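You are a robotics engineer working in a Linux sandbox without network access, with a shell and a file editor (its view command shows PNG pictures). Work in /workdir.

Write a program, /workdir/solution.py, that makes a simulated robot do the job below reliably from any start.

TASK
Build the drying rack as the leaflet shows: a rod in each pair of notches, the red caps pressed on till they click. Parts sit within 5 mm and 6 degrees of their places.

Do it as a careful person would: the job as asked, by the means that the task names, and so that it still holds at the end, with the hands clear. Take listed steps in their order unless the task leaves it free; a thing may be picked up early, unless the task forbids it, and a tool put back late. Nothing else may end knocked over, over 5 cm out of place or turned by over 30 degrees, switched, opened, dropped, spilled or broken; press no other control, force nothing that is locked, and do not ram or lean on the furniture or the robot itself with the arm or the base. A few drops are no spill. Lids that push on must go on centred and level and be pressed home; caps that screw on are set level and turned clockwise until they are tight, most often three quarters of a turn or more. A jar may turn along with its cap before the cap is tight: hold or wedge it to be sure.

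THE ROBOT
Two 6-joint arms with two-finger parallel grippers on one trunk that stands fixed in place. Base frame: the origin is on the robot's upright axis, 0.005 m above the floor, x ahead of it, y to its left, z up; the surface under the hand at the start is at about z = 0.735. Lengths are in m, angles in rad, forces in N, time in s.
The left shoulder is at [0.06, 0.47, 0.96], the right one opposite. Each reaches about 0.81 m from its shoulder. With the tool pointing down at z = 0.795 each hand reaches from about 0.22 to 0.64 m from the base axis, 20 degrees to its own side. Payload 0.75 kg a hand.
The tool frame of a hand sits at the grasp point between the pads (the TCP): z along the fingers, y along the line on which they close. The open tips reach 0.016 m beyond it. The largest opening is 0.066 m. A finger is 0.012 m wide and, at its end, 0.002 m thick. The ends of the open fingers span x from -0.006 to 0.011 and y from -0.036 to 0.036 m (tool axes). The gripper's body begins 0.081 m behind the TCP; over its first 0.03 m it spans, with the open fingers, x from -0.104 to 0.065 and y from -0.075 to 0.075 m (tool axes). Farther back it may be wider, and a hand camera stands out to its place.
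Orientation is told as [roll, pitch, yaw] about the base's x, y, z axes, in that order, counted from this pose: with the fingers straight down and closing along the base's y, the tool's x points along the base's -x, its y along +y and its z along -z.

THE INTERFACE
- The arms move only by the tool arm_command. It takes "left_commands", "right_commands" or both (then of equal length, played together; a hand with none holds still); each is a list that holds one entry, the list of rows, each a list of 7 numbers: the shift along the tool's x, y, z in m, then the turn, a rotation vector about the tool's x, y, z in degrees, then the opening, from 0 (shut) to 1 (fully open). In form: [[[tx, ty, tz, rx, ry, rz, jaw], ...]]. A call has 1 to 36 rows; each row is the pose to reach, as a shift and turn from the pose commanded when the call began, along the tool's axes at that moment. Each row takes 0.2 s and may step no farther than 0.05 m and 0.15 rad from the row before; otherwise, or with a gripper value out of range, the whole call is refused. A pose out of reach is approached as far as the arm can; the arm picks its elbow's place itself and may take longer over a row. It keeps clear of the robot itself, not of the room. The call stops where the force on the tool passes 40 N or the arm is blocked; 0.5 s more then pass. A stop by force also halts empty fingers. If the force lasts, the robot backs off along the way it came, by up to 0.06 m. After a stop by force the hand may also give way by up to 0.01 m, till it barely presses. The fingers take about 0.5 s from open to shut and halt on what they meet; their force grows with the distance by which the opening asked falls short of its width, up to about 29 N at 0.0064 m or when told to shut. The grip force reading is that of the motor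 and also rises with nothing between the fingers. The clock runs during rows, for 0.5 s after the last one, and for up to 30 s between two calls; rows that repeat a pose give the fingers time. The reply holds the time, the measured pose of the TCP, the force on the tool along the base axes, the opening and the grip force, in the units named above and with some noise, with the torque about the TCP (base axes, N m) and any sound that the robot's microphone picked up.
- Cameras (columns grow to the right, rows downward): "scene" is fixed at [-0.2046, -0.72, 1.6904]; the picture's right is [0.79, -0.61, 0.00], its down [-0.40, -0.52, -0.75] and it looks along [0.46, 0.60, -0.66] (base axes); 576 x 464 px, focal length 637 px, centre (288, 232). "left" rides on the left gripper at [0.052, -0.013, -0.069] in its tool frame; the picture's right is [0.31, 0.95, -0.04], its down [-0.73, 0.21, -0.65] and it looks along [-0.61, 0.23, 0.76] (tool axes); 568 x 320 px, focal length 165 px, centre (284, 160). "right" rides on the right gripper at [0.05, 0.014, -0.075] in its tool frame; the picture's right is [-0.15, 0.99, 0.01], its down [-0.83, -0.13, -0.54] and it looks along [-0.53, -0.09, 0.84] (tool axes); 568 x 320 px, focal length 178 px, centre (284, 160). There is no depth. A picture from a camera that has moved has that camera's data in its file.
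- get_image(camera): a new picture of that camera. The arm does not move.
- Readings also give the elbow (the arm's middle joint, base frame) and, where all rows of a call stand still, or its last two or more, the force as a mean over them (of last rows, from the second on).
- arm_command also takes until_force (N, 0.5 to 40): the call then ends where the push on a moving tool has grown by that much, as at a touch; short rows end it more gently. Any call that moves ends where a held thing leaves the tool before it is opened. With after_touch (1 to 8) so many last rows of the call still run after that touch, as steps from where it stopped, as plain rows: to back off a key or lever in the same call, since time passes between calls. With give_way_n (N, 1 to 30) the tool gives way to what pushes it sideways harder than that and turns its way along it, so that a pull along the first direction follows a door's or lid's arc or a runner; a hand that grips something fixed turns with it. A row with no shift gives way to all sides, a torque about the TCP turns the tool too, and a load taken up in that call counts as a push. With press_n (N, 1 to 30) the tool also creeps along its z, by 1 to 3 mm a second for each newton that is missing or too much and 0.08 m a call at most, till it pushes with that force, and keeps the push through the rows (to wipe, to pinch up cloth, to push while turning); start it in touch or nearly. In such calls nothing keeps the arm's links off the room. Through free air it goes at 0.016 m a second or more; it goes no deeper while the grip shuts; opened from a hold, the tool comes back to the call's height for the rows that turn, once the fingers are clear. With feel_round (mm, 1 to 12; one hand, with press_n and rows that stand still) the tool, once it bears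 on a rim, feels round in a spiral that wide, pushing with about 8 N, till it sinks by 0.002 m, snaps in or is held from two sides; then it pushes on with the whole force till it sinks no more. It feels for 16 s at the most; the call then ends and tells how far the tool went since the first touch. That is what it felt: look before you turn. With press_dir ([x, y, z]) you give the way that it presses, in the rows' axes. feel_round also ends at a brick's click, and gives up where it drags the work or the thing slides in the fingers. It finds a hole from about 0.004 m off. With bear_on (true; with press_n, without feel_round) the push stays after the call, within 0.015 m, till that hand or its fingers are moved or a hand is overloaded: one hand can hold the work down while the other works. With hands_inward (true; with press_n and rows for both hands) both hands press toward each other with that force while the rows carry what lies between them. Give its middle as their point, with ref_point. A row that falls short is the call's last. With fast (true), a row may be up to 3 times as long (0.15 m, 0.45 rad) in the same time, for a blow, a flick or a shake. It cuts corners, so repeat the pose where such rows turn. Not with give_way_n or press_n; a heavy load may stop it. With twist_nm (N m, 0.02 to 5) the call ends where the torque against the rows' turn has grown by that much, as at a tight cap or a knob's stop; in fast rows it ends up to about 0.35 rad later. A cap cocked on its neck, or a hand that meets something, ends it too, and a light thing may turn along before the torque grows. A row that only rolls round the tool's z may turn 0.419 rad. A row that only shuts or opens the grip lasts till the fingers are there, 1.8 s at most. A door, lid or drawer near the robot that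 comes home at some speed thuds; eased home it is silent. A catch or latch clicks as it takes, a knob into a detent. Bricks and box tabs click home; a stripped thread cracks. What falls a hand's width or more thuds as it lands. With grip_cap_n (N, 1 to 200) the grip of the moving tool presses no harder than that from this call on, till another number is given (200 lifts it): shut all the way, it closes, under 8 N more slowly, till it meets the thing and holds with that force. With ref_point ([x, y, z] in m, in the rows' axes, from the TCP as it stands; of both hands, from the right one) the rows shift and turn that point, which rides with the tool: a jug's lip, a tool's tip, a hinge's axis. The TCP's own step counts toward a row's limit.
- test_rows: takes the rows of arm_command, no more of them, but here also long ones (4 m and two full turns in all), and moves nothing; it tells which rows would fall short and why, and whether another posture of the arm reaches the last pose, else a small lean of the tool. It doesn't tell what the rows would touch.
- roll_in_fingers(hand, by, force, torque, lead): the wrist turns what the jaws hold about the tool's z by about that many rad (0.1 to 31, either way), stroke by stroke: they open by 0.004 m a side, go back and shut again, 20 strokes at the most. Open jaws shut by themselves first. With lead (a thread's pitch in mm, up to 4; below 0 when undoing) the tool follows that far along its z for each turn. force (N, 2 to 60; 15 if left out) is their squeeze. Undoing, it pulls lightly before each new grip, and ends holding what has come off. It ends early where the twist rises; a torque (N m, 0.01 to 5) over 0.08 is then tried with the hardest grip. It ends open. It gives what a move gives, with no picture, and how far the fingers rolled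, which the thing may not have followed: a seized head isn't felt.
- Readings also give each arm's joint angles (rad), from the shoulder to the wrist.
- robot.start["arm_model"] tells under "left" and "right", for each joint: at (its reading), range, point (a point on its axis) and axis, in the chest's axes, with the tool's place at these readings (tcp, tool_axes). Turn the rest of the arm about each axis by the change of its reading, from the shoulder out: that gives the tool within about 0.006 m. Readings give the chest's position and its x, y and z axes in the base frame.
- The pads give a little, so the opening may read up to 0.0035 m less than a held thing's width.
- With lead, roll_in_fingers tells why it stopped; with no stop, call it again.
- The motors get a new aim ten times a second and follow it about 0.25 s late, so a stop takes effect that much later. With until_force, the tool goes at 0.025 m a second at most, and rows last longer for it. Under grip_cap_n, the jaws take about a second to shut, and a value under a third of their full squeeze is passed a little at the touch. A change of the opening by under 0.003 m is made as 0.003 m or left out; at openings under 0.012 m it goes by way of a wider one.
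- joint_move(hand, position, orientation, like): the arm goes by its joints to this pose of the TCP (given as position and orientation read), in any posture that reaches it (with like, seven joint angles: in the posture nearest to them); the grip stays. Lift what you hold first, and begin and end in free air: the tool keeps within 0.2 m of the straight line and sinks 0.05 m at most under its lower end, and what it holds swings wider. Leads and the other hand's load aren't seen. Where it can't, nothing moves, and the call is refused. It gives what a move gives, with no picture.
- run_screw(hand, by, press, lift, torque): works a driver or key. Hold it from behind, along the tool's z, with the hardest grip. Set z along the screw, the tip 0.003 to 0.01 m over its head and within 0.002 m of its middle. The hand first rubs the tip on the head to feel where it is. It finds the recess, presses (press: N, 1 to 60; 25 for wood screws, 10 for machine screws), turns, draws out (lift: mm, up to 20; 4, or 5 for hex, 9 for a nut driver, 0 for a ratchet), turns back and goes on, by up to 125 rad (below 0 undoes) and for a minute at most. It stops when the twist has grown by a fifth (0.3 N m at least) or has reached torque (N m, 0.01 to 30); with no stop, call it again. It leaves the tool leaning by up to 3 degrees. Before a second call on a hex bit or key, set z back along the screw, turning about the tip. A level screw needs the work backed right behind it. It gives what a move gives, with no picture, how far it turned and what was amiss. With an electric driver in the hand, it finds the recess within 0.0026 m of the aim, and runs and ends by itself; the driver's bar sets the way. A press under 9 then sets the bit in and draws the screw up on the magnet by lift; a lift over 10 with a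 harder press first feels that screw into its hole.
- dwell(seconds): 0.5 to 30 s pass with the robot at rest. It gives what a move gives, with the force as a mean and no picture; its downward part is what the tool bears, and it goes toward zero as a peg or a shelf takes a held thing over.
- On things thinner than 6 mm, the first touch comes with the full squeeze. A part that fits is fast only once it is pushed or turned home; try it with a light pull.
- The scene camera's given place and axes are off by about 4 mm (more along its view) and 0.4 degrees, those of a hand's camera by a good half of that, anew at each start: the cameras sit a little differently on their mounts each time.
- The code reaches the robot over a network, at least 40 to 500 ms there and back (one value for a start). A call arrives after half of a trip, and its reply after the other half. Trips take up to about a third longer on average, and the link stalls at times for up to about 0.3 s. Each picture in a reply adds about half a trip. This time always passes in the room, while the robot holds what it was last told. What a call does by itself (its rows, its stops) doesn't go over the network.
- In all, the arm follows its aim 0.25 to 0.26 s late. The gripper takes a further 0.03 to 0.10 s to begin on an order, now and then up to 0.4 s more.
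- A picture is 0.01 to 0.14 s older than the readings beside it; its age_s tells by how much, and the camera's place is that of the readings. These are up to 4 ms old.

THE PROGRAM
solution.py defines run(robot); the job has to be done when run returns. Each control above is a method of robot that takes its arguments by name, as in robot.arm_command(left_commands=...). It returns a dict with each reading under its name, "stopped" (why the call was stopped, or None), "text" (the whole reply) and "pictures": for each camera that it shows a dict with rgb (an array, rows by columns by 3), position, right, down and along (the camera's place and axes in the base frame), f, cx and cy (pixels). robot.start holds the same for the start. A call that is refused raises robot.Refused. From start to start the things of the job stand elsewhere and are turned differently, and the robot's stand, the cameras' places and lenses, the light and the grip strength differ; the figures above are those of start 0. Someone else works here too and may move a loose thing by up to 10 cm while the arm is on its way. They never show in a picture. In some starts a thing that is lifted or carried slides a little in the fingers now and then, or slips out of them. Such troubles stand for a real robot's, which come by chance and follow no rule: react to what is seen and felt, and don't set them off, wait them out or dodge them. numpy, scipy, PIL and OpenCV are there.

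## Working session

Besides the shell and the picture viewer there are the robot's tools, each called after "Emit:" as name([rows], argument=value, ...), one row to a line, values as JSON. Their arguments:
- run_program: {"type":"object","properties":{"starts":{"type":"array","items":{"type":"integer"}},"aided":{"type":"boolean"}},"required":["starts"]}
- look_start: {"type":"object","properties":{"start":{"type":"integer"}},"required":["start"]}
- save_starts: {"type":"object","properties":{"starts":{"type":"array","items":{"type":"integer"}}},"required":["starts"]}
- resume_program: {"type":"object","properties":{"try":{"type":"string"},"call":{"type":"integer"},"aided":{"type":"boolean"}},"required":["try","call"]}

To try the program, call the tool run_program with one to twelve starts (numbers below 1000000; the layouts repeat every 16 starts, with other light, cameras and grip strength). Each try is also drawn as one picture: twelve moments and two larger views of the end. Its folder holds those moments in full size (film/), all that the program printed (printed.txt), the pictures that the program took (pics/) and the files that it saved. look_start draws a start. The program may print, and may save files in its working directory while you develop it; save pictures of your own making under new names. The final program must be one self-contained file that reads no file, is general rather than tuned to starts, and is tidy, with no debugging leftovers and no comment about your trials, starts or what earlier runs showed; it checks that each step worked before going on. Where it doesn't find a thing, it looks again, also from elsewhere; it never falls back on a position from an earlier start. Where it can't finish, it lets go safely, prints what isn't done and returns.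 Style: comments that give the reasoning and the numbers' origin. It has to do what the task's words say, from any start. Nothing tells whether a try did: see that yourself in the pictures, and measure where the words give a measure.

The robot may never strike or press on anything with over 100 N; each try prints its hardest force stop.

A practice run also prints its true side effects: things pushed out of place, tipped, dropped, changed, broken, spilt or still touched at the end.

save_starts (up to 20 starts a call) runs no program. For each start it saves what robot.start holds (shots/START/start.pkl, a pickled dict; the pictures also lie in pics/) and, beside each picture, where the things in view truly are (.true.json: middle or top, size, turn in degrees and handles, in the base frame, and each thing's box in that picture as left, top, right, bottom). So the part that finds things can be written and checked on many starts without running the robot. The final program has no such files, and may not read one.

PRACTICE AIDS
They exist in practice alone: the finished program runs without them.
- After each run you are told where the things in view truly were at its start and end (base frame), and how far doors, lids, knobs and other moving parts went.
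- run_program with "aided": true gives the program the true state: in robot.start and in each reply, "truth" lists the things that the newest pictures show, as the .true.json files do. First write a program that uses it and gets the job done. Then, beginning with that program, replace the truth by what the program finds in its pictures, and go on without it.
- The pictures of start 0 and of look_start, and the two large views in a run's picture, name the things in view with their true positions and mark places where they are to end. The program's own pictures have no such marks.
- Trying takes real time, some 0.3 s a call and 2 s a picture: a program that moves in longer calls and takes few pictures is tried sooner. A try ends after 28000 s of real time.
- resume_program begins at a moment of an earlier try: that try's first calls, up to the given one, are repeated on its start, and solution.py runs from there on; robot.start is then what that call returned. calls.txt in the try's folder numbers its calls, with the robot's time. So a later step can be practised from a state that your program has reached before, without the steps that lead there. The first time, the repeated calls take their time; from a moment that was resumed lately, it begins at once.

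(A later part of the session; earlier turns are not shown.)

```bash
cd /workdir && cat src/f_*.py && cat src/b_*.py
```

```text
# ---------------------------------------------------------------- moving

class Setback(Exception):
    """A step didn't work out. The job takes stock and tries again."""


class Room:
    """What one arm has to keep clear of, as things stand."""

    FAR = 0.04  # gaps wider than this aren't told apart

    def __init__(self, belief, hand, but=(), other_arm=True):
        self.belief, self.hand = belief, hand
        self.load = [belief.balls(thing, thing.local) for thing in belief.on(hand) if thing not in but]
        balls = [belief.balls(thing) for thing in belief.known() if thing.parent != hand and thing not in but]
        if other_arm:
            balls += [belief.arm_balls(OTHER[hand], q) for q in (None, *belief.bound_for[OTHER[hand]])]
        self.balls = np.concatenate([np.zeros((0, 4)), *balls])
        self.solids = TRUNK
        if belief.base.parent:
            self.solids = np.concatenate([TRUNK, belief.solids([belief.base])[:1], belief.leaflet])

    def gaps(self, q, opening=None):
        """The least gap to anything, for each of some postures."""
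        if len(q) > 300:  # in batches, to spare the memory
            return np.concatenate([self.gaps(half, opening) for half in np.array_split(q, 2)])
        links = self.belief.links(self.hand, np.atleast_2d(q))
        opening = self.belief.opening[self.hand] if opening is None else opening
        upper_arm, from_shoulder = self.belief.limbs[self.hand][0].solid[None], inv(links[0])

        def to_own_arm(points):
            return np.minimum(outside(FOOT, points - SHOULDER[self.hand]),
                              outside(upper_arm, apply(from_shoulder, points)))

        # Over the shoulder's upright axis a pose no longer tells which way the arm faces. So the wrist stays
        # in front of that axis, as if a wall stood there, 30 mm out.
        wrist = apply(links[2], [-WRIST * EZ])[:, 0] - links[0][:, :3, 3]
        gaps = np.minimum(np.cross(wrist, links[0][:, :3, 1])[:, 2] - 0.03, self.FAR)
        for limb in self.belief.limbs[self.hand]:
            T = limb.frame(links, opening)
            margin = 0 if limb.finger else 0.004 if limb.link == 2 else 0.012
            i, j = np.nonzero(norm(apply(T, [limb.middle]) - self.balls[:, :3]) < limb.radius + self.FAR)
            local = np.einsum("ni,nij->nj", self.balls[j, :3] - T[i, :3, 3], T[i, :3, :3])
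            np.minimum.at(gaps, i, outside(limb.solid[None], local) - self.balls[j, 3] - margin)
            skin = apply(T, limb.skin)
            floor = self.belief.table + (0 if limb.finger else TRAY_RIM)  # only fingers go below the trays' rims
            gaps = np.minimum(gaps, np.minimum(outside(self.solids, skin), skin[..., 2] - floor).min(1) - margin)
            if limb.link == 2:
                gaps = np.minimum(gaps, to_own_arm(skin).min(1) - margin)
        for balls in self.load:
            centres = apply(links[2], balls[:, :3])
            over_trays = centres[..., 2] - self.belief.table - TRAY_RIM
            free = np.min([outside(self.solids, centres), over_trays, to_own_arm(centres)], 0)
            if len(self.balls):
                distance, nearest = cKDTree(self.balls[:, :3]).query(centres)
                free = np.minimum(free, distance - self.balls[nearest, 3])
            gaps = np.minimum(gaps, (free - balls[:, 3]).min(1))
        return gaps

    def route(self, start, goal):
        """Postures to go through, straight in the joints, 25 mm clear of all but what is near at either end."""
        hand, ends = self.hand, np.array([start, goal])
        end_gaps, end_tools = self.gaps(ends), forward(hand, ends)[2]

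        def clear(q):
            away = norm(forward(hand, q)[2][:, None, :3, 3] - end_tools[:, :3, 3])
            return self.gaps(q) > np.minimum((end_gaps - 0.3 * abs(end_gaps) - 0.002 + 0.1 * away).min(1), margin)

        def free(a, b):
            length = sweep(hand, a, b)
            return all(clear(np.linspace(a, b, int(length / spacing) + 3)).all() for spacing in (0.08, 0.012))

        # A tree of chance moves, mostly up and back along the fingers, grows from each end until the two meet.
        trees = [[start]], [[goal]]
        for turn, margin in enumerate(np.linspace(0.025, 0.01, 300)):
            tree, other = trees[turn % 2], trees[1 - turn % 2]
            near = min(other, key=lambda way: norm(way[-1] - tree[-1][-1]) * DICE.uniform(1, 1.5))
            if free(tree[-1][-1], near[-1]):
                way, short = (tree[-1] + near[::-1])[::-1 if turn % 2 else 1], [0]
                while short[-1] < len(way) - 1:
                    short.append(next(i for i in range(len(way) - 1, 0, -1)
                                      if i == short[-1] + 1 or free(way[short[-1]], way[i])))
                return [way[i] for i in short]
            way = tree[DICE.integers(len(tree))]
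            T = forward(hand, way[-1])[2]
            size, up, back = DICE.random((3, 24, 1))
            q = inverse(hand, shifted(T, 0.2 * size * (up * EZ - back * T[:3, 2] + 0.4 * DICE.normal(size=(24, 3)))))
            q += size * DICE.random((24, 1)) ** 2 * (near[-1] - q + 0.5 * DICE.normal(size=(24, 6)))
            q = q[in_range(q, 0.3) & in_workspace(forward(hand, q)[2]) & clear(q)]
            tree += itertools.islice((way + [via] for via in q[:4] if free(way[-1], via)), 1)
        raise Setback("no free way for the %s arm" % hand)

    def careful_route(self, start, goal):
        """A part may slip out of the fingers. So of many routes it takes a short, low one that stays over the table."""
        def risk(route):
            legs = zip(route, route[1:])
            q = np.concatenate([np.linspace(a, b, int(sweep(self.hand, a, b) / 0.02) + 1) for a, b in legs])
            middles = apply(forward(self.hand, q)[2], self.load[0][:, :3]).mean(1)
            tight = 20 * (self.FAR - self.gaps(q))  # a part that has slid needs more room
            return np.sum(middles[:, 2] - self.belief.table + brink(self.belief, middles) + tight)

        routes = [self.route(start, goal)]
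        with contextlib.suppress(Setback):
            while self.load and len(routes) < 12:
                routes.append(self.route(start, goal))
        return min(routes, key=risk) if self.load else routes[0]


def brink(belief, points):
    """How likely a part that falls from these points is to go off the table. It bounces for some 6 cm."""
    return (overhang(belief.borders(), points) + 0.06).clip(0) / 0.12


def in_workspace(tools):
    """Over the table and the robot's own plate: what stands elsewhere in the room isn't known."""
    return (abs(tools[..., 1, 3]) < 0.75) & (tools[..., 0, 3] > 0.1)


def sweep(hand, a, b):
    """About how far the gripper, or the end of a part in it, travels between two postures."""
    tools = forward(hand, np.linspace(a, b, 5))[2]
    return norm(np.diff(apply(tools, [0.12 * EX, -0.12 * EX, -WRIST * EZ]), axis=0)).max(1).sum()


class Arms:
    """Sends the commands, and makes up for the joints' sag and friction from the readings."""

    FULL_OPENING = 0.066
    # For each joint, from commanded against read angles: how far it droops for a metre of lever, how far it
    # trails its command, by how much it wobbles while the arm moves, and its N m for each rad that it gives.
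    DROOP = np.array([0, 2.0, 1.3, 3.0, 1.4, 0]) * DEG
    FRICTION = np.array([0.08, 0.8, 0.35, 0.18, 0.15, 0.1]) * DEG
    WOBBLE = np.array([0.06, 0.1, 0.15, 0.17, 0.17, 0.17]) * DEG
    STIFFNESS = np.array([1000, 250, 250, 70, 120, 10])

    def __init__(self, robot, belief):
        self.robot, self.belief = robot, belief
        self.take_in(robot.start)
        self.aim = {hand: self.read_pose(hand) for hand in HANDS}
        self.jaws = dict(belief.opening)
        self.trim = {hand: np.zeros((2, 6)) for hand in HANDS}  # learnt on the spot: more droop, more friction
        self.astray = set(HANDS)  # hands whose commanded pose isn't known exactly
        self.clicks = 0

    def read_pose(self, hand):
        R = Rotation.from_euler("xyz", self.reply[hand + "_orientation"]).as_matrix()
        return pose(self.reply[hand + "_position"], R @ np.diag([-1.0, 1, -1]))

    def take_in(self, reply):
        self.reply = reply
        for hand in HANDS:
            self.belief.read(hand, inverse(hand, self.read_pose(hand)))
            self.belief.opening[hand] = reply[hand + "_opening"]

    def send(self, hand, poses, **options):
        """One call. Raises a Setback if it ended early."""
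        steps = inv(self.aim[hand]) @ poses
        jaw = min(1, self.jaws[hand] / self.FULL_OPENING)
        rows = np.c_[steps[:, :3, 3], rotvec(steps[:, :3, :3]) / DEG, np.full(len(steps), jaw)].round(6)
        self.take_in(self.robot.arm_command(**{hand + "_commands": [rows.tolist()]}, **options))
        self.aim[hand] = poses[-1]
        self.clicks += any(sound in self.reply["text"].partition("heard")[2] for sound in ("click", "snap"))
        if self.reply["stopped"] or "out of reach" in self.reply["text"]:
            self.aim[hand] = self.read_pose(hand)
            self.astray.add(hand)
            raise Setback("the %s arm stopped: %s" % (hand, self.reply["stopped"] or "out of reach"))

    def anchor(self, hand):
        """Rows count from the commanded pose, which isn't told. A joint move to where the hand is makes it known."""
        position, orientation = (list(self.reply[hand + key]) for key in ("_position", "_orientation"))
        aim = self.read_pose(hand)
        try:
            self.take_in(self.robot.joint_move(hand=hand, position=position, orientation=orientation,
                                               like=list(self.reply[hand + "_joint angles"])))
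        except self.robot.Refused:
            return
        self.aim[hand] = aim
        self.astray.discard(hand)

    def play(self, hand, legs, speed=1.0):
        """Runs through legs of commanded postures, easing in and out of each, within the rows' limits."""
        poses = []
        for q in legs:
            tools = forward(hand, q)[2]
            turn = norm(rotvec(tools[1:, :3, :3] @ tools[:-1, :3, :3].swapaxes(1, 2)))
            rows = np.max([norm(np.diff(tools[:, :3, 3], axis=0)) / 0.046, turn / 0.14,
                           abs(np.diff(q, axis=0)).max(1) / 0.2], axis=0) / speed
            clock = np.r_[0, np.cumsum(rows + 1e-9)]
            n = int(clock[-1] + min(clock[-1], 1) + 1)
            shares = np.where(np.arange(n) % max(n - 1, 1), 1, 0.5)
            ticks = np.cumsum(shares) / shares.sum() * clock[-1]
            poses += list(forward(hand, np.stack([np.interp(ticks, clock, joint) for joint in q.T], -1))[2])
        while poses:
            # A rotation vector is ambiguous from half a turn on.
            turn = norm(rotvec((inv(self.aim[hand]) @ poses[:36])[:, :3, :3]))
            n = np.argmax(np.r_[turn, 4] > 2.95)
            self.send(hand, np.array(poses[:n]))
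            poses = poses[n:]

    def way(self, change):
        """Which way each joint has to be urged. One that is within its wobble of the goal is left to stick."""
        return np.sign(change) * np.minimum(1, (change / self.WOBBLE) ** 2)

    def command(self, hand, q, way, push=0.0):
        """The angles to ask for, so that the joints come to q and the tool bears straight down with push N."""
        droop, friction = self.trim[hand]
        lead = (self.DROOP - push / self.STIFFNESS) * jacobian(hand, q)[2] + droop + (self.FRICTION + friction) * way
        return (q + lead).clip(JOINT_LOW, JOINT_HIGH)

    def travel(self, hand, T):
        """Goes through free air to a tool pose, to within a few mm."""
        belief = self.belief
        goal = belief.reading_for(hand, T)
        route = Room(belief, hand).careful_route(belief.posture(hand), goal + belief.sag(hand, goal))
        if hand in self.astray:
            self.anchor(hand)
        self.trim[hand] *= 0.4
        commands = [inverse(hand, self.aim[hand])]
        commands += [self.command(hand, b - belief.sag(hand, b), self.way(b - a)) for a, b in zip(route, route[1:])]
        self.play(hand, [np.linspace(a, b, 60) for a, b in zip(commands, commands[1:])], 0.8 if belief.on(hand) else 1)

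    def step(self, hand, T, push=None):
        """A short, straight move. In free air, that is with no push given, it learns from how it lands."""
        belief, here = self.belief, self.belief.where(hand)
        whole = gap(here, T)
        n = int(max(norm(whole[:3]) / 0.015, norm(whole[3:]) / 0.06)) + 1
        q = np.array([belief.reading[hand]] + [belief.reading_for(hand, advanced(here, whole * (i + 1) / n))
                                               for i in range(n)])
        ways = self.way(np.diff(q, axis=0) * n)
        # A longer move first takes up the friction, or the joints would set off one after the other.
        rows = [(q[0], 0.8 * ways[0])] * (n > 1) + list(zip(q[1:], ways))
        poses = [self.aim[hand]]
        for angles, way in rows:
            stride = gap(poses[-1], forward(hand, self.command(hand, angles, way, push or 0))[2])
            parts = int(max(norm(stride[:3]) / 0.03, norm(stride[3:]) / 0.1)) + 1
            poses += [advanced(poses[-1], stride * (i + 1) / parts) for i in range(parts)]
        self.send(hand, np.array(poses[1:37]))
        if push is None:
            # Left to itself the arm lands within 4 mm, and its friction reads as less than 9 N against that way.
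            short = T[:3, 3] - belief.where(hand)[:3, 3]
            if norm(short) > 4 * MM and unit(short) @ self.reply[hand + "_wrist_force"] < -9:
                raise Setback("something is in the way of the %s hand" % hand)
            miss = (q[-1] - belief.reading[hand]).clip(-DEG, DEG)
            lesson = 0.85 * miss - 0.5 * miss.clip(-2 * self.WOBBLE, 2 * self.WOBBLE)
            self.trim[hand] = (self.trim[hand] + [0.75 * lesson, 0.25 * lesson * ways[-1]]).clip(-1.5 * DEG, 1.5 * DEG)

    def off(self, hand, T, points=((0, 0, 0),)):
        """How far some points of the tool's frame are from where the pose T has them. Height counts less."""
        return norm((apply(T, points) - apply(self.belief.where(hand), points)) * (1, 1, 0.35)).max()

    def settle(self, hand, T, within, points=((0, 0, 0),), tries=6):
        for _ in range(tries):
            if self.off(hand, T, points) > within:
                self.step(hand, T)

    def ease(self, hand):
        """Asks for no more than the pose that the arm has, so that it doesn't spring when it comes free."""
        self.step(hand, self.belief.where(hand), 0)

    def grip(self, hand, opening):
        if opening != self.jaws[hand]:
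            self.jaws[hand] = opening
            self.send(hand, self.aim[hand][None])


# ---------------------------------------------------------------- the arms' build

# Link lengths as in robot.start["arm_model"]. The joints are counted right-handed about z, y, y, z, y, z.
SHOULDER = {"left": np.array([0.06, 0.47, 0.96]), "right": np.array([0.06, -0.47, 0.96])}
UPPER_ARM, FOREARM, WRIST = np.array([0.06, 0, 0.3]), 0.3, 0.2
# The model's ranges less a little. The elbow stays bent by 0.25 rad and the wrist by 0.12 rad, always
# to the same side, so that the robot's own choice of posture is the one that is reckoned with here.
JOINT_LOW = np.array([-2.0, -1.7, 0.45, -3.03, 0.12, -3.03])
JOINT_HIGH = np.array([2.0, 1.215, 2.95, 3.03, 2.18, 3.03])
# Kept free when planning, for the corrections that the pictures ask for later.
JOINT_SPARE = np.array([0.05, 0.04, 0.12, 0.15, 0.13, 0.15])


def turns(axis, angles):
    """Rotation matrices about one axis, for an array of angles."""
    K = np.cross(np.eye(3), axis)
    angles = np.asarray(angles)[..., None, None]
    return np.eye(3) + np.sin(angles) * K + (1 - np.cos(angles)) * (K @ K)


def forward(hand, q):
    """Poses of the upper arm, the forearm and the tool."""
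    q = np.moveaxis(q, -1, 0)
    upper = turns(EZ, q[0]) @ turns(EY, q[1])
    fore = upper @ turns(EY, q[2]) @ turns(EZ, q[3])
    tool = fore @ turns(EY, q[4]) @ turns(EZ, q[5])
    elbow = SHOULDER[hand] + upper @ UPPER_ARM
    tcp = elbow + FOREARM * fore[..., 2] + WRIST * tool[..., 2]
    return pose(SHOULDER[hand], upper), pose(elbow, fore), pose(tcp, tool)


def inverse(hand, T):
    """Joint angles for tool poses. A pose that is too far away gives a straight elbow."""
    w = T[..., :3, 3] - WRIST * T[..., :3, 2] - SHOULDER[hand]
    a, crook = norm(UPPER_ARM), np.arctan2(UPPER_ARM[0], UPPER_ARM[2])
    bend = np.arccos(np.clip((norm(w) ** 2 - a * a - FOREARM ** 2) / (2 * a * FOREARM), -1, 1))
    pan = np.arctan2(w[..., 1], w[..., 0])
    lift = (np.arctan2(norm(w[..., :2]), w[..., 2]) - crook
            - np.arctan2(FOREARM * np.sin(bend), a + FOREARM * np.cos(bend)))
    M = turns(EY, -lift - bend - crook) @ turns(EZ, -pan) @ T[..., :3, :3]
    return np.stack([pan, lift, bend + crook, np.arctan2(M[..., 1, 2], M[..., 0, 2]),
                     np.arccos(np.clip(M[..., 2, 2], -1, 1)), np.arctan2(M[..., 2, 1], -M[..., 2, 0])], -1)


def in_range(q, spare=1.0):
    return np.all((q > JOINT_LOW + spare * JOINT_SPARE) & (q < JOINT_HIGH - spare * JOINT_SPARE), -1)


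def strain(q):
    """Grows from 0 to about 1 for each joint that nears the end of its range."""
    room = np.minimum(q - JOINT_LOW, JOINT_HIGH - q) / JOINT_SPARE
    return np.exp((1 - room.clip(1)) / 1.5).sum(-1)


def jacobian(hand, q):
    """Shift and turn of the tool for a turn of each joint, 6 by 6."""
    upper, fore, tool = (T[:3].T for T in forward(hand, q))
    axes = np.array([EZ, upper[1], upper[1], fore[2], fore[1], tool[2]])
    points = np.array([upper[3], upper[3], fore[3], fore[3], tool[3] - WRIST * tool[2], tool[3]])
    return np.c_[np.cross(axes, tool[3] - points), axes].T


def solid(corners):
    """A convex body as 18 planes (outward normal, offset), repeated where it has fewer."""
    return np.resize(np.unique(ConvexHull(corners).equations.round(6) + 0.0, axis=0), (18, 4))


def box(low, high):
    return solid(list(itertools.product(*zip(low, high))))


def placed(solids, T, scale=1.0, grow=0.0):
    normals = solids[..., :3] @ T[:3, :3].T
    return np.concatenate([normals, (scale * solids[..., 3] - normals @ T[:3, 3] - grow)[..., None]], -1)


def outside(solids, points):
    """How far, at the least, each point is from the nearest of the solids."""
    return (np.tensordot(points, solids[..., :3], (-1, -1)) + solids[..., 3]).max(-1).min(-1)


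def hidden(solids, eye, points):
    """Which of the points lie behind or in one of the solids, seen from the eye."""
    a = solids @ np.r_[eye, 1]
    b = (points @ solids[..., :3].reshape(-1, 3).T).reshape(len(points), *a.shape) + solids[..., 3]
    i, j = np.nonzero(~((a > 0) & (b > 0)).any(-1))
    a, b = a[j], b[i, j]
    t = a / np.where(a == b, 1, a - b)
    through = np.where(a > 0, t, 0).max(-1) < np.where(b > 0, t, 1).min(-1)
    return np.bincount(i[through], minlength=len(points)) > 0


class Limb:
    """A convex piece of an arm, given by sections (z, x from, x to, y from, y to) in mm of its link's frame."""

    def __init__(self, link, sections, finger=0):
        self.link, self.finger = link, finger
        sections = np.array(sections) * MM
        skin = []
        for a, b in zip(sections, sections[1:]):
            for z, x0, x1, y0, y1 in np.linspace(a, b, int(abs(a[0] - b[0]) / 0.03) + 2):
                xs, ys = (np.linspace(u, v, int(abs(u - v) / 0.04) + 2) for u, v in ((x0, x1), (y0, y1)))
                skin += [(x, y * (finger or 1), z) for x in xs for y in ys if x in (x0, x1) or y in (y0, y1)]
        self.skin = np.unique(skin, axis=0)
        self.solid = solid(self.skin)
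        self.middle = self.skin.mean(0)
        self.radius = norm(self.skin - self.middle).max()

    def frame(self, links, opening):
        return links[self.link] @ pose(EY * self.finger * opening / 2) if self.finger else links[self.link]


FINGER = [(16, -5, 8, 0, 2.5), (0, -11, 13, 0, 8), (-25, -19, 20, 0, 17), (-55, -28, 28, 0, 24), (-78, -28, 28, 0, 24)]


def limbs(camera):
    """An arm's pieces: the sizes that the task tells, the rest measured in pictures. The camera comes last."""
    x, y, z = camera / MM
    return [Limb(0, [(40, -30, 45, -45, 45), (325, -30, 85, -45, 45)]),
            Limb(1, [(-25, -50, 50, -50, 50), (110, -45, 45, -45, 45)]),
            Limb(1, [(110, -25, 25, -25, 25), (220, -28, 28, -48, 48), (322, -25, 25, -48, 48)]),
            Limb(2, FINGER, 1), Limb(2, FINGER, -1),
            Limb(2, [(-76, -28, 22, -75, 75), (-112, -28, 22, -75, 75)]),
            Limb(2, [(-112, -36, 30, -38, 38), (-160, -36, 36, -48, 48), (-220, -30, 30, -48, 48)]),
            Limb(2, [(-90, -100, -28, -24, 24), (-115, -113, -28, -24, 24), (-140, -108, -28, -24, 24)]),
            Limb(2, [(z + 12, 30, x + 15, y - 15, y + 15), (z - 22, 20, x + 15, y - 15, y + 15)])]


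# The plate that the arms stand on, which may overhang the table, and the mast between them.
TRUNK = np.array([box((-0.3, -0.63, 0.78), (0.19, 0.63, 0.835)), box((-0.15, -0.05, 0.8), (0.05, 0.05, 1.4))])
# An arm's foot, from its shoulder: as wide as the space that the robot won't let its own gripper into.
FOOT = solid([(r * np.cos(a), r * np.sin(a), z) for r, z in ((0.105, -0.13), (0.075, 0.05))
              for a in np.arange(8) * np.pi / 4])[None]
```

```bash
cd /workdir && ls runs/037_start214/pics | sed 's/_.*//' | sort -n | uniq | tail -50 | tr '\n' ' '; grep -n "left the tool" runs/037_start214/calls.txt | cut -c1-300; tail -3 runs/037_start214/calls.txt | cut -c1-200; cat sheet.py
```

```text
922 923 926 928 929 934 935 942 945 958 960 964 975 978 980 982 985 988 990 992 995 998 1000 1002 1004 1006 1008 1010 1012 1014 1016 1018 1020 1022 1024 1026 1028 1030 1032 1034 1036 1038 1040 1042 1045 1048 1050 1052 1054 1056 1015 1564.7 s get_image
1016 1567.3 s arm_command
1017 1567.4 s get_image
"""sheet.py RUN START cam from to cols [x0 y0 x1 y1] -> tmp/a.png"""
import sys,glob,cv2,numpy as np
r,s,cam,a,b,cols=sys.argv[1:7];a,b,cols=int(a),int(b),int(cols);crop=list(map(int,sys.argv[7:11]))
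d=glob.glob('runs/%03d_start%s*'%(int(r),s))[0]
fs=sorted((int(f.split('/')[-1].split('_')[0]),f) for f in glob.glob(d+'/pics/*%s*.png'%cam.replace('all','')))
fs=[(n,f) for n,f in fs if a<=n<=b];print(len(fs))
W=2000//cols;tiles=[]
for n,f in fs:
    im=cv2.imread(f)
    if crop: im=im[crop[1]:crop[3],crop[0]:crop[2]]
    H=int(W*im.shape[0]/im.shape[1]) if cam!='all' else int(W*0.6)
    t=cv2.resize(im,(W,H),interpolation=cv2.INTER_AREA if W<im.shape[1] else cv2.INTER_CUBIC)
    cv2.putText(t,f.split('/')[-1][:-4],(3,15),0,0.5,(0,255,255),2);tiles.append(t)
while len(tiles)%cols: tiles.append(tiles[0]*0)
cv2.imwrite('tmp/a.png',np.vstack([np.hstack(tiles[i:i+cols]) for i in range(0,len(tiles),cols)]))
```

```bash
cd /workdir && python sheet.py 37 214 right 958 1002 4
```

```text
11
```

View /workdir/tmp/a.png

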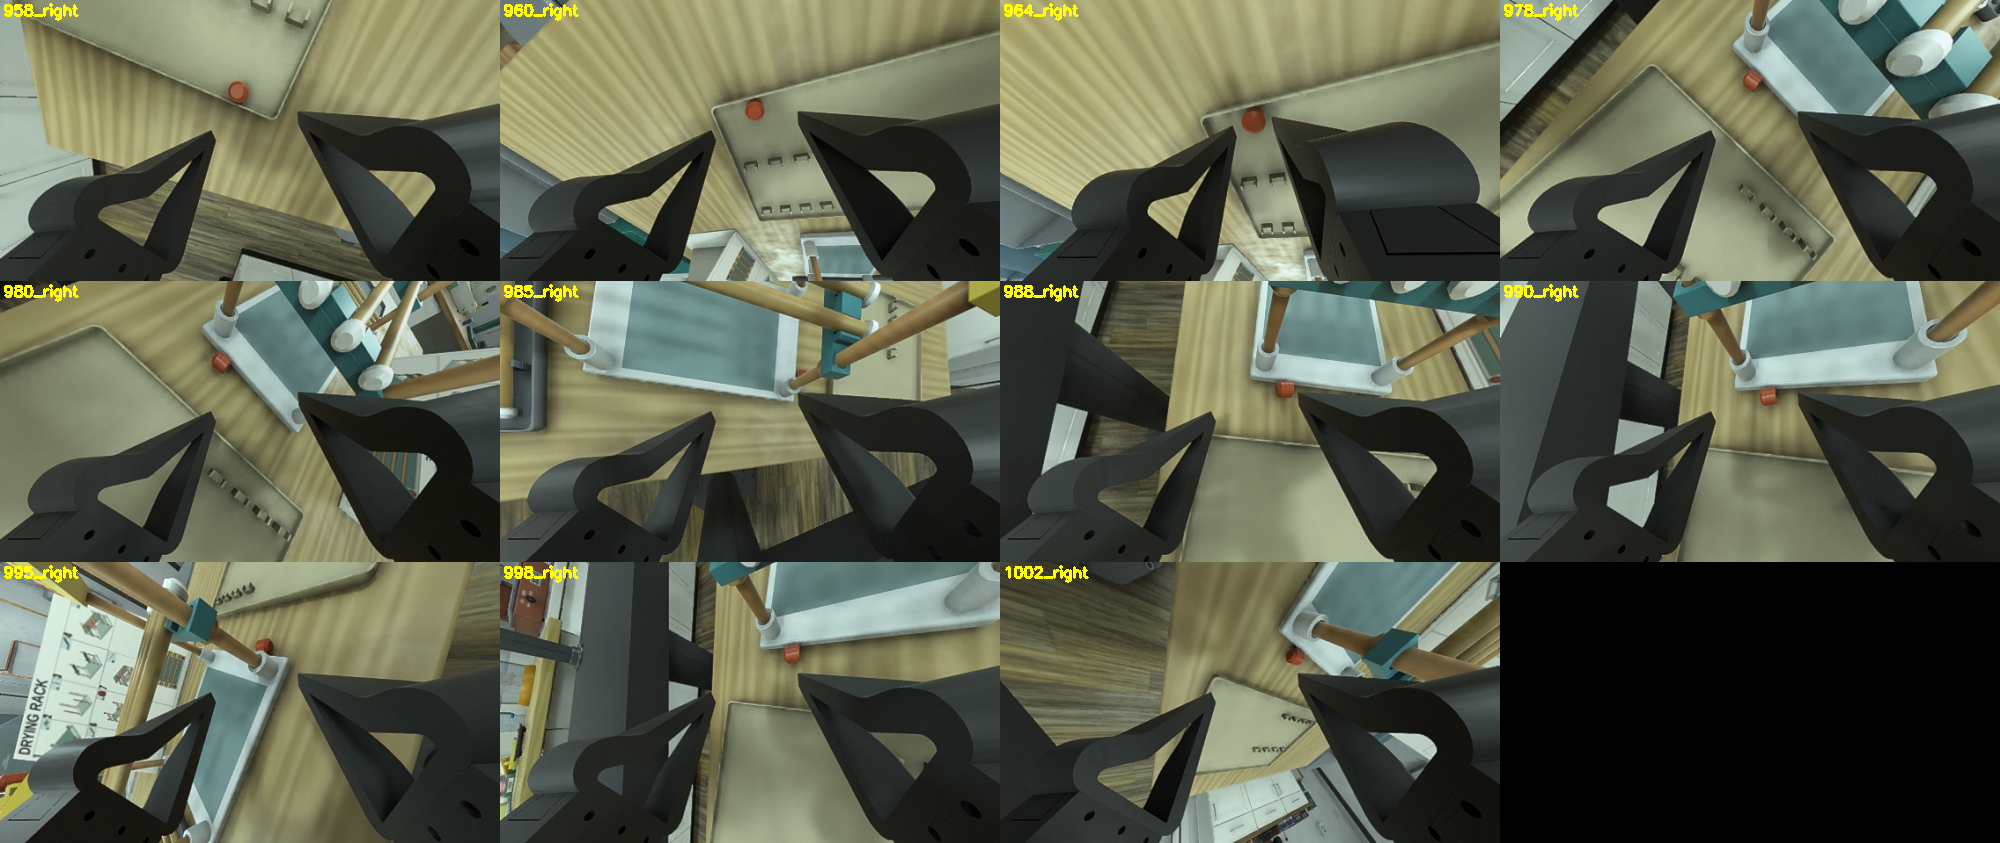

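```bash
cd /workdir && for d in runs/02[5-9]_* runs/03*; do n=$(grep -c -E "left the tool|has left the" $d/printed.txt); r=$(grep -c "rack is built" $d/printed.txt); echo -n "$(basename $d | sed 's/_start/:/') $n/$r; "; done; echo; cat src/c_*.py | sed -n 1,175p
```

```text
025:168 0/1; 025:169 0/1; 025:170 0/1; 025:171 0/1; 025:172 1/1; 025:173 0/1; 025:174 0/1; 025:175 0/1; 026:176 0/0; 026:177 0/1; 026:178 0/1; 026:179 0/1; 026:180 0/1; 026:181 0/1; 026:182 1/1; 026:183 1/1; 027:176 0/0; 028:176 0/0; 029:176 0/1; 029:184 0/1; 029:185 0/1; 029:186 0/1; 029:187 0/1; 029:188 0/0; 029:189 1/1; 029:190 0/1; 030:188 0/1; 031:191 0/1; 031:192 1/1; 031:193 0/1; 031:194 0/1; 031:195 0/1; 031:196 0/1; 031:197 0/1; 031:198 0/1; 032:199 0/1; 032:200 0/1; 032:201 0/1; 032:202 0/1; 032:203 0/0; 032:204 0/1; 032:205 0/1; 032:206 1/0; 033:202 0/0; 033:203 2/1; 033:205 0/1; 033:206 0/1; 035:146 0/0; 035:202 0/0; 036:202 0/1; 036:207 0/1; 036:208 0/1; 036:209 0/1; 037:210 0/1; 037:211 0/1; 037:212 0/1; 037:213 0/1; 037:214 1/0; 037:215 0/1; 037:216 0/1; 037:217 0/1; 


# ---------------------------------------------------------------- the kit

# Sizes in mm of the kit at scale 1, measured by fitting these models to close pictures from many sides.
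# All parts share one scale, which is estimated anew in each run.
SOCKET_X, SOCKET_Y, SOCKET_TOP, SOCKET_FLOOR, MAT_TOP = 125, 82, 45, 17, 17
COLLAR, SHOULDER_HEIGHT, POST_LENGTH, CAP_HEIGHT = 90, 170, 196, 20
BAR, TOOTH, NOTCHES = 14, 22, (-54, -18, 18, 54)
TRAY_FLOOR, TRAY_RIM = 0.005, 0.014  # in m above the table
# Hue in degrees and how far it may stray under a colour cast, least and most saturation, least brightness.
PAINTS = {"wood": (32, 23, 0.14, 2, 0.1), "yellow": (48, 20, 0.28, 2, 0.1), "teal": (167, 48, 0.17, 2, 0.07),
          "red": (5, 22, 0.38, 2, 0.04), "mint": (155, 85, -1, 0.42, 0.2), "white": (0, 200, -1, 0.35, 0.3)}


class Shape:
    """A part's edges (to fit pictures), solids (to hide what is behind) and balls (to keep clear of)."""

    def __init__(self, paint, length, width, lying, is_round=False):
        self.paint, self.length, self.width, self.is_round = paint, length * MM, width * MM, is_round
        # Its poses at rest, long side along x, about a point 20 mm above the table: as laid out, and after a tumble.
        self.lying, self.tumbled = list(lying), []
        self.edges, self.solids, self.balls = np.zeros((0, 7)), np.zeros((0, 18, 4)), np.zeros((0, 4))
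        self.paints, self.telling = np.zeros(0, int), np.zeros(0)

    def mark(self, paint=None, telling=1):
        """Notes the paint beside the edges drawn last, and how much they do to tell the part from others."""
        count = len(self.edges) - len(self.paints)
        self.paints = np.r_[self.paints, [list(PAINTS).index(paint or self.paint)] * count]
        self.telling = np.r_[self.telling, [telling] * count]
        return self

    def line(self, a, b, flank=0):
        """Edge samples some 2.5 mm apart: place, step along the edge, and the radius if it is a tube's flank."""
        a, b = np.array(a, float), np.array(b, float)
        n = int(np.clip(norm(b - a) / 2.5, 2, 60))
        rows = [[*(a + t * (b - a)), *((b - a) / n), flank] for t in (np.arange(n) + 0.5) / n]
        self.edges = np.r_[self.edges, np.array(rows) * MM]

    def ring(self, z, r, x=0, y=0):
        n = int(8 + 2 * r)
        step = 2 * np.pi * r / n
        rows = [[x + r * c, y + r * s, z, -s * step, c * step, 0, 0] for c, s in circle(n)]
        self.edges = np.r_[self.edges, np.array(rows) * MM]

    def tube(self, z0, z1, r, x=0, y=0):
        for side in (-1, 1):
            self.line((x, y, z0), (x, y, z1), side * r)
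        self.fill(solid([(MM * (x + r * c), MM * (y + r * s), MM * z) for c, s in circle(12) for z in (z0, z1)]))

    def cone(self, *rims):
        """Between two rims, each given by height and radius."""
        for z, r in rims:
            self.ring(z, r)
        self.fill(solid([(MM * r * c, MM * r * s, MM * z) for c, s in circle(12) for z, r in rims]))

    def fill(self, body):
        self.solids = np.r_[self.solids, body[None]]

    def chain(self, a, b, r):
        n = int(norm(np.subtract(a, b)) / 9 + 1.9)
        self.balls = np.r_[self.balls, np.linspace((*a, r), (*b, r), n) * MM]

    def outline(self, eye):
        """The edge samples as seen from the eye, and for the flanks the direction outward."""
        points, r = self.edges[:, :3].copy(), self.edges[:, 6:]
        toward = (eye - points) * (1, 1, 0)
        sine = np.minimum(abs(r) / norm(toward)[:, None], 1)
        outward = sine * unit(toward) + np.sign(r) * np.sqrt(1 - sine ** 2) * np.cross(EZ, unit(toward))
        return points + abs(r) * outward, outward


def circle(n):
    angles = np.arange(n) * 2 * np.pi / n
    return np.c_[np.cos(angles), np.sin(angles)]


def base_shape():
    s = Shape("mint", 176, 210, [pose(-MAT_TOP * MM * EZ, rot(90 * DEG * EZ))])  # it is looked for by its mat
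    s.fill(box((-0.145, -0.1, 0), (0.145, 0.1, 0.016)))
    for i in (-1, 1):
        s.line((-105, 88 * i, MAT_TOP), (105, 88 * i, MAT_TOP))
        s.line((105 * i, -88, MAT_TOP), (105 * i, 88, MAT_TOP))
        for z in (0.5, 15.5):
            s.line((-139, 100 * i, z), (139, 100 * i, z))
            s.line((145 * i, -94, z), (145 * i, 94, z))
        for y in (-SOCKET_Y, SOCKET_Y):
            x = i * SOCKET_X
            s.tube(16, SOCKET_TOP, 13, x, y)
            s.ring(SOCKET_TOP, 13, x, y)
            s.ring(SOCKET_TOP, 6.7, x, y)
            s.chain((x, y, 28), (x, y, 36), 14)
    return s.mark("white")


def rail_shape(paint, hole):
    s = Shape(paint, 188, 22, [pose(np.array([x, 0, -16]) * MM) for x in (0, -36, 36)])  # one tooth looks like the next
    s.tumbled = list(pose(-5 * MM * EZ, turns(EX, np.array([90, 180, 270]) * DEG)) @ pose(-11 * MM * EZ))
    flanks = [(-66.9, -65.4)] + [(x + i * 6.8, x + i * 8.3) for x in NOTCHES for i in (-1, 1)] + [(66.9, 65.4)]
    profile = [(-94, 0), (-94, BAR)]
    for (foot0, top0), (foot1, top1) in zip(flanks[::2], flanks[1::2]):
        profile += [(foot0, BAR), (top0, TOOTH), (top1, TOOTH), (foot1, BAR)]
        s.fill(box((top0 * MM, -0.011, 0), (top1 * MM, 0.011, TOOTH * MM)))
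    profile += [(94, BAR), (94, 0), (-94, 0)]
    s.fill(box((-0.094, -0.011, 0), (0.094, 0.011, BAR * MM)))
    for (x0, z0), (x1, z1) in zip(profile, profile[1:]):
        s.line((x1, -11, z1), (x1, 11, z1))
        s.mark(telling=1 + (abs(x1) == 94))
        for y in (-11, 11):
            s.line((x0, y, z0), (x1, y, z1))
        s.mark()
    for i in (-1, 1):
        s.ring(BAR, hole, i * SOCKET_Y)
        s.chain((-88, 4.5 * i, 7), (88, 4.5 * i, 7), 7)
        s.chain((-62, 7 * i, 18), (62, 7 * i, 18), 4.5)
    return s.mark(telling=2)


def post_shape():
    s = Shape("wood", 190, 14, pose(R=turns(EY, [-90 * DEG, 90 * DEG])) @ pose(-95 * MM * EZ), True)
    s.tube(1.6, COLLAR - 4, 7)
    s.tube(COLLAR, SHOULDER_HEIGHT - 1.3, 7)
    s.mark()  # long flanks are found in any wood grain, too: the ends and the collar are what tells
    s.cone((0, 5.4), (1.6, 7))
    s.tube(COLLAR - 4, COLLAR, 11)
    s.ring(COLLAR - 4, 11)
    s.ring(COLLAR, 11)
    s.cone((SHOULDER_HEIGHT - 1.3, 7), (SHOULDER_HEIGHT, 5.7))
    s.cone((POST_LENGTH - 2.2, 4.5), (POST_LENGTH, 2.5))
    s.mark(telling=2.5)
    s.tube(SHOULDER_HEIGHT, POST_LENGTH - 2.2, 4.5)
    s.chain((0, 0, 5), (0, 0, 165), 7.5)
    for x, y in 8.5 * circle(8)[:4]:
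        s.chain((x, y, 87.5), (-x, -y, 87.5), 3)
    s.chain((0, 0, 176), (0, 0, 192), 5)
    return s.mark(telling=8)  # only the pin shows which way round it lies


def rod_shape():
    s = Shape("wood", 284, 12, [pose(R=rot(90 * DEG * EY))], True)
    s.tube(-138, 138, 6)
    s.mark()
    s.chain((0, 0, -135), (0, 0, 135), 6.5)
    for i in (-1, 1):
        s.ring(138 * i, 6)
        s.ring(138 * i, 9)
        s.tube(138 * i, 146 * i, 9)
        s.cone((146 * i, 9), (150 * i, 5))
        s.chain((0, 0, 143 * i), (0, 0, 143 * i), 9)
    return s.mark("white", 4)


def cap_shape():
    s = Shape("red", 20, 22, [pose(-13 * MM * EZ)], True)
    s.tumbled = list(pose(-4 * MM * EZ, axes_along(np.c_[circle(8), np.zeros(8)], EZ)) @ pose(-9 * MM * EZ))
    s.tumbled.append(pose(7 * MM * EZ, rot(np.pi * EX)))
    s.ring(0, 4.7)
    s.ring(0.3, 11)
    s.tube(0, 15.5, 11)
    s.cone((15.5, 11), (CAP_HEIGHT, 7))
    s.chain((0, 0, 9), (0, 0, 9), 12)
    return s.mark()


SHAPES = {"base": base_shape(), "post": post_shape(), "rod": rod_shape(), "cap": cap_shape(),
          "teal rail": rail_shape("teal", 7.3), "yellow rail": rail_shape("yellow", 4.8)}
KIT = {"base": 1, "teal rail": 2, "yellow rail": 2, "cap": 4, "rod": 8, "post": 4}
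LOOSE = list(KIT)[1:]
```

```bash
cd /workdir && cat src/g_*.py; cat build.py; ls src; cat src/z* 2>/dev/null | head -80
```

```text
# ---------------------------------------------------------------- looking

class Eyes:
    """Takes the pictures, and brings the cameras to where they see well."""

    TRUSTED = 0.45  # a fit with less support is taken to have missed

    def __init__(self, robot, belief, arms):
        self.robot, self.belief, self.arms = robot, belief, arms
        self.last = {camera: View(camera, robot.get_image(camera=camera)["pictures"][camera])
                     for camera in (*HANDS, "scene")}
        belief.mount["scene"] = self.last["scene"].given
        for hand in HANDS:
            belief.mount[hand] = inv(arms.read_pose(hand)) @ self.last[hand].given
            belief.limbs[hand] = limbs(belief.mount[hand][:3, 3])

    def snap(self, camera):
        self.last[camera].maps.clear()  # they are large, and can be drawn anew
        picture = self.robot.get_image(camera=camera)["pictures"][camera]
        view = self.last[camera] = View(camera, picture, self.last[camera].cast)
        self.recall(view)
        return view

    def recall(self, view):
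        """A hand camera's place tells where its arm read to be."""
        if view.camera in HANDS:
            self.belief.read(view.camera, inverse(view.camera, view.given @ inv(self.belief.mount[view.camera])))

    def study(self, view, things):
        """Fits the things one by one, so that each narrows the search for the next. Gives those in sight."""
        belief, fits = self.belief, {}
        for thing in things:
            fit = Fitter(belief, view, thing).run()
            if not fit or fit.length < 20:
                continue
            if fit.support < 0.6 and fit.share > 0.35:
                P = belief.P.copy()
                belief.unsettle(thing, 3)
                moved = Fitter(belief, view, thing).run()
                if moved and moved.share > 0.35 and moved.support > max(0.58, fit.support + 0.15):
                    fit = moved
                else:
                    belief.P = P
            fits[thing] = fit
            if fit.support > self.TRUSTED:
                belief.learn(*fit.update)
        return fits

    def look(self, camera, things):
        """The support that a new picture gives to each of the things that should be in it."""
        if not any(Fitter(self.belief, self.last[camera], thing).choose_visible() for thing in things):
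            return {}
        return {thing: fit.support for thing, fit in self.study(self.snap(camera), things).items()}

    def vantage(self, hand, points, things, near=0.14, bonus=None):
        """Takes the free hand to where its camera sees most of the points. False if there is no such place."""
        belief, n = self.belief, 6000
        mount = belief.mount[hand]
        sight = unit(np.c_[DICE.normal(size=(n, 2)), -0.25 - abs(DICE.normal(size=n))])
        distance = near + 0.3 * DICE.random(n) ** 2
        eyes = points.mean(0) - sight * distance[:, None]
        # In the tool's axes the clear part of the picture lies ahead of and between the fingertips.
        clear = np.c_[DICE.uniform(-0.6, -0.05, n), DICE.uniform(-0.3, 0.3, n), np.ones(n)]
        R = axes_along(sight, DICE.normal(size=(n, 3))) @ axes_along(clear, EX).swapaxes(1, 2)
        tools = pose(eyes - R @ mount[:3, 3], R)
        q = belief.posture_for(hand, tools)
        keep = in_range(q) & in_workspace(tools) & (tools[:, 2, 3] > belief.table + 0.07)
        tools, q, eyes, sight, distance = (a[keep] for a in (tools, q, eyes, sight, distance))
        local = apply(inv(tools), points)
        fingers = np.array([placed(limb.solid, limb.frame([pose()] * 3, Arms.FULL_OPENING), 1, 2 * MM)
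                            for limb in belief.limbs[hand] if limb.finger])
        framed = (self.last[hand].shows(apply(inv(mount), local), 14)
                  & ~hidden(fingers, mount[:3, 3], local.reshape(-1, 3)).reshape(local.shape[:2]))
        ease = -1.5 * distance - 0.04 * abs(q - belief.posture(hand)).max(1) - 0.05 * strain(q)
        ease += bonus(q, sight) if bonus else 0
        room, rated = Room(belief, hand), []
        plate = belief.solids(thing for thing in belief.known() if thing is belief.base)[:1]
        order = np.argsort(-framed.mean(1) - ease)[:500]
        for i in order[room.gaps(q[order], Arms.FULL_OPENING) > 0.03][:30]:
            # Wooden parts show best against the base or, seen from the side, against the room.
            plain = hidden(plate, eyes[i], 8 * points - 7 * eyes[i]) | (unit(points - eyes[i])[:, 2] > -0.4)
            shown = framed[i] & ~hidden(belief.screens(hand, things, q[i]), eyes[i], points)
            share = np.mean(shown * (0.8 + 0.2 * plain))
            rated += [(share + ease[i], i)] if share > 0.2 else []
        for _, i in sorted(rated, reverse=True)[:3]:
            try:
                self.arms.travel(hand, tools[i])
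                self.arms.grip(hand, Arms.FULL_OPENING)
                return True
            except Setback:
                continue
        return False

    def stand_aside(self, hand):
        """Takes an arm back, out of the other one's way and out of the scene camera's view of the table."""
        belief = self.belief
        table = np.mgrid[0.22:0.72:12j, -0.58:0.58:24j, 0.76:0.76:1j].reshape(3, -1).T
        q = np.array([(pan, lift, bend, 0, np.pi - lift - bend, belief.posture(hand)[5].clip(-2.5, 2.5))
                      for pan in np.linspace(-1.5, 1.5, 13)
                      for lift, bend in ((-0.9, 2.5), (-0.4, 2.05), (0, 1.7), (0.5, 1.1))])
        tools = belief.links(hand, q)[2]
        cost = [hidden(np.concatenate(belief.arm_solids(hand, 3 * MM, posture)), belief.mount["scene"][:3, 3],
                       table).mean() for posture in q] + 0.006 * norm(q - belief.posture(hand))
        cost += (Room(belief, hand).gaps(q) < 0.035) | (abs(abs(tools[:, 1, 3]) - 0.58) > 0.24)
        cost += 0.5 * brink(belief, tools[:, :3, 3]) if belief.on(hand) else 0
        if norm(q[cost.argmin()] - belief.posture(hand)) > 0.1:
            self.arms.travel(hand, tools[cost.argmin()])

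    def overview(self):
        for hand in sorted(HANDS, key=lambda hand: len(self.belief.on(hand)) + 1.5 * DICE.random()):
            self.stand_aside(hand)
        return self.snap("scene")

    def free_hands(self, point):
        """The hands that hold nothing, the nearer one to a point first."""
        free = [hand for hand in HANDS if not self.belief.on(hand)]
        return sorted(free, key=lambda hand: norm(point - SHOULDER[hand]))

    def close_view(self, points, things=(), slant=0.0, near=0.15):
        """A picture of some points from about above, by the nearer free hand. None if neither gets there."""
        wish = unit(slant * np.r_[unit(DICE.normal(size=2)), 0] - EZ)
        for hand in self.free_hands(points.mean(0)):
            self.stand_aside(OTHER[hand])
            if self.vantage(hand, points, things, near, lambda q, sight: 0.7 * sight @ wish):
                return self.snap(hand)
        return None

    def confirm(self, thing, least):
        """Whether one of three close pictures gives a thing that much support. In the rack it may be hidden in all."""
        self.belief.unsettle(thing)
        covered = built_in = thing.parent is self.belief.base
        for _ in range(3):
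            view = self.close_view(self.belief.landmarks(thing), [thing], 0.8)
            fit = view and self.study(view, dict.fromkeys([self.belief.base, thing])).get(thing)
            if fit and fit.support > least and (built_in or fit.weakest > 0.25):
                return True
            covered &= not fit
        return covered

    def inspect(self, cap):
        """Looks closely at a loose cap. How it lies hardly shows from afar, and it may stand hard by the tray's rim."""
        belief = self.belief
        view = self.close_view(belief.middle(cap) + np.c_[0.025 * circle(12), np.zeros(12)], [cap], 0.25, 0.1)
        belief.unsettle(cap)
        fit = view and self.study(view, [cap]).get(cap)
        if not fit:
            return
        T, place = belief.where(cap), pose(np.r_[belief.middle(cap)[:2], belief.table + 0.02])
        if fit.support < 0.75:
            cap.parent = None
            better = [rival for rival in sightings(belief, view, cap, [place]) if rival.support > fit.support + 0.07]
            fit = max([fit, *better], key=lambda fit: fit.support)
            belief.put(cap, "table", fit.pose if better else T, spread(1.5, 2))
        if fit.support < 0.55:
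            raise Setback("the cap isn't where it was seen", cap)
        cap.rims = rims_beside(belief, view, cap)

    def seek(self, kinds, patience):
        """Finds missing parts by following the best hint that any picture gave, until so many in a row led nowhere.

        The scene camera only gives hints: from there a post is seven pixels wide. Where there are no good ones,
        the table is gone over patch by patch.
        """
        belief, view, in_vain = self.belief, self.last["scene"], -1
        patch = np.c_[0.09 * circle(8), np.zeros(8)] + np.r_[DICE.uniform(-0.05, 0.05, 2), belief.table + 0.03]
        hints = [(0.85, kind, patch + (x, y, 0))
                 for y in (0.1, -0.1, -0.3, -0.5, 0.3, 0.5) for x in (0.33, 0.55) for kind in kinds]
        visited = np.zeros((0, 3))

        def promise(hint):
            worth, kind, points = hint
            core = np.r_[points.mean(0), 0.003][None]
            taken = len(points) > len(patch) and any(apart(core, belief.balls(other)) < 0 for other in belief.known())
            return worth - 0.3 * np.sum(norm(visited - core[:, :3]) < 0.03) - 9 * (taken or not belief.missing(kind))

        while True:
            known = len(belief.known())
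            for kind in kinds if view else ():
                fits = find(belief, view, kind, 1.2 if "rail" in kind else 1.1)
                hints += [(merit(fit), kind, belief.landmarks(Thing(kind), fit.pose)) for fit in fits]
            in_vain = in_vain + 1 if known == len(belief.known()) else 0
            if in_vain == patience or not any(belief.missing(kind) for kind in kinds):
                return
            points = max(hints, key=promise)[2]
            visited = np.r_[visited, [points.mean(0)]]
            view = self.close_view(points, slant=0.3)
            if view:
                self.study(view, [thing for thing in belief.known() if norm(belief.middle(thing) - visited[-1]) < 0.25])

    def find_base(self):
        belief = self.belief
        belief.base.parent = None
        find(belief, self.overview(), "base", 1)
        for y in (0, 0.25, -0.25):
            if not belief.base.parent and (view := self.close_view(np.c_[0.15 * circle(8) + (0.48, y), [0.9] * 8])):
                find(belief, view, "base", 1)
        if not belief.base.parent:
            raise Setback("the base isn't to be seen")
        if not len(belief.leaflet):
            # The leaflet stands behind the base, roughly square to it, and leans back; this slab is in front of it.
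            B = belief.where(belief.base)
            facing = pose(B[:3, 3], rot(0.6 * wrap(heading(B[:3, 1]), np.pi) * EZ))
            slab = box((0, -0.22, 0.06), (0.1, 0.22, 0.4))
            belief.leaflet = placed(slab[None], facing @ pose(0.17 * EX, rot(35 * DEG * EY)))

    def calibrate(self):
        """Each camera looks at the base out of very different postures, which tells the arm's errors apart."""
        belief, base = self.belief, self.belief.base
        belief.x, belief.P = np.zeros(len(belief.x)), np.diag(belief.prior ** 2)
        self.find_base()
        views = [self.last["scene"]]
        points = apply(belief.where(base), base.shape.edges[:, :3] * belief.scale)
        outline = views[0].project(apply(inv(belief.camera("scene")[0]), points))
        for hand in HANDS:
            postures = [belief.posture(hand)]

            def novelty(q, _):
                return 0.4 * norm((q[:, None] - postures) * (1, 1, 1, 1, 1.5, 0.6)).min(1).clip(0, 1.5)

            for _ in range(6):
                if self.vantage(hand, points[::40], [base], 0.2, novelty):
                    postures.append(belief.posture(hand))
                    views.append(self.snap(hand))
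                    self.study(views[-1], [base])
            self.stand_aside(hand)
        views.append(self.snap("scene"))
        if views[0].likeness(views[-1], outline) < 0.6:  # or its move would be taken for errors of the arms
            raise Setback("the base was moved meanwhile")
        self.reconcile(views)

    def reconcile(self, views):
        """The first fits were reckoned about poses that were degrees off, so all are gone through again."""
        belief, base, now = self.belief, self.belief.base, dict(self.belief.reading)
        support = dict.fromkeys(views, 0)
        for _ in range(3):
            for hand in HANDS:
                belief[hand, "play"][:] = 0
            start = belief.x / np.where(belief.prior, belief.prior, np.inf) ** 2
            belief.P = np.diag(belief.prior ** 2)
            belief.unsettle(base, 4)
            for view in sorted(views, key=support.get, reverse=True):
                self.recall(view)
                support[view] = sum(fit.support for fit in self.study(view, [base]).values())
                for hand in HANDS:
                    belief.read(hand, now[hand])
            belief.shift(-belief.P @ start)  # the last round's result was a place to start from, and no evidence
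        agreed = [view.camera for view in views if support[view] > self.TRUSTED]
        if min(agreed.count(hand) for hand in HANDS) < 4:
            raise Setback("the pictures of the base don't agree")
"""build.py            -> final file
build.py dev [STOP=n] [MAXSET=n] [resume=RUN:START:CALL] [extra.py]"""
import sys,glob,base64,zlib
def source(dev,last='y'):
    fs=sorted(glob.glob('/workdir/src/[a-%s]_*.py'%last))
    s=''.join(open(f).read() for f in fs)
    for d in dev:
        if d.startswith('resume='):
            r,st,c=d[7:].split(':');f=glob.glob('/workdir/runs/%03d_start%s*/c%05d.pkl'%(int(r),st,int(c)))[0]
            s+='\nRESUME=%r\n'%base64.b64encode(zlib.compress(open(f,'rb').read()))
        elif '=' in d: s+='\n'+d+'\n'
        else: s+='\n\n'+open('/workdir/'+('dev/log.py' if d=='dev' else d)).read()
    return s
if __name__=='__main__':
    s=source(sys.argv[1:],'z');compile(s,'solution.py','exec')
    open('/workdir/solution.py','w').write(s)
a_math.py
b_arm.py
c_parts.py
d_belief.py
e_vision.py
f_motion.py
g_looking.py
h_seats.py
i_plan.py
j_hands.py
k_job.py
```

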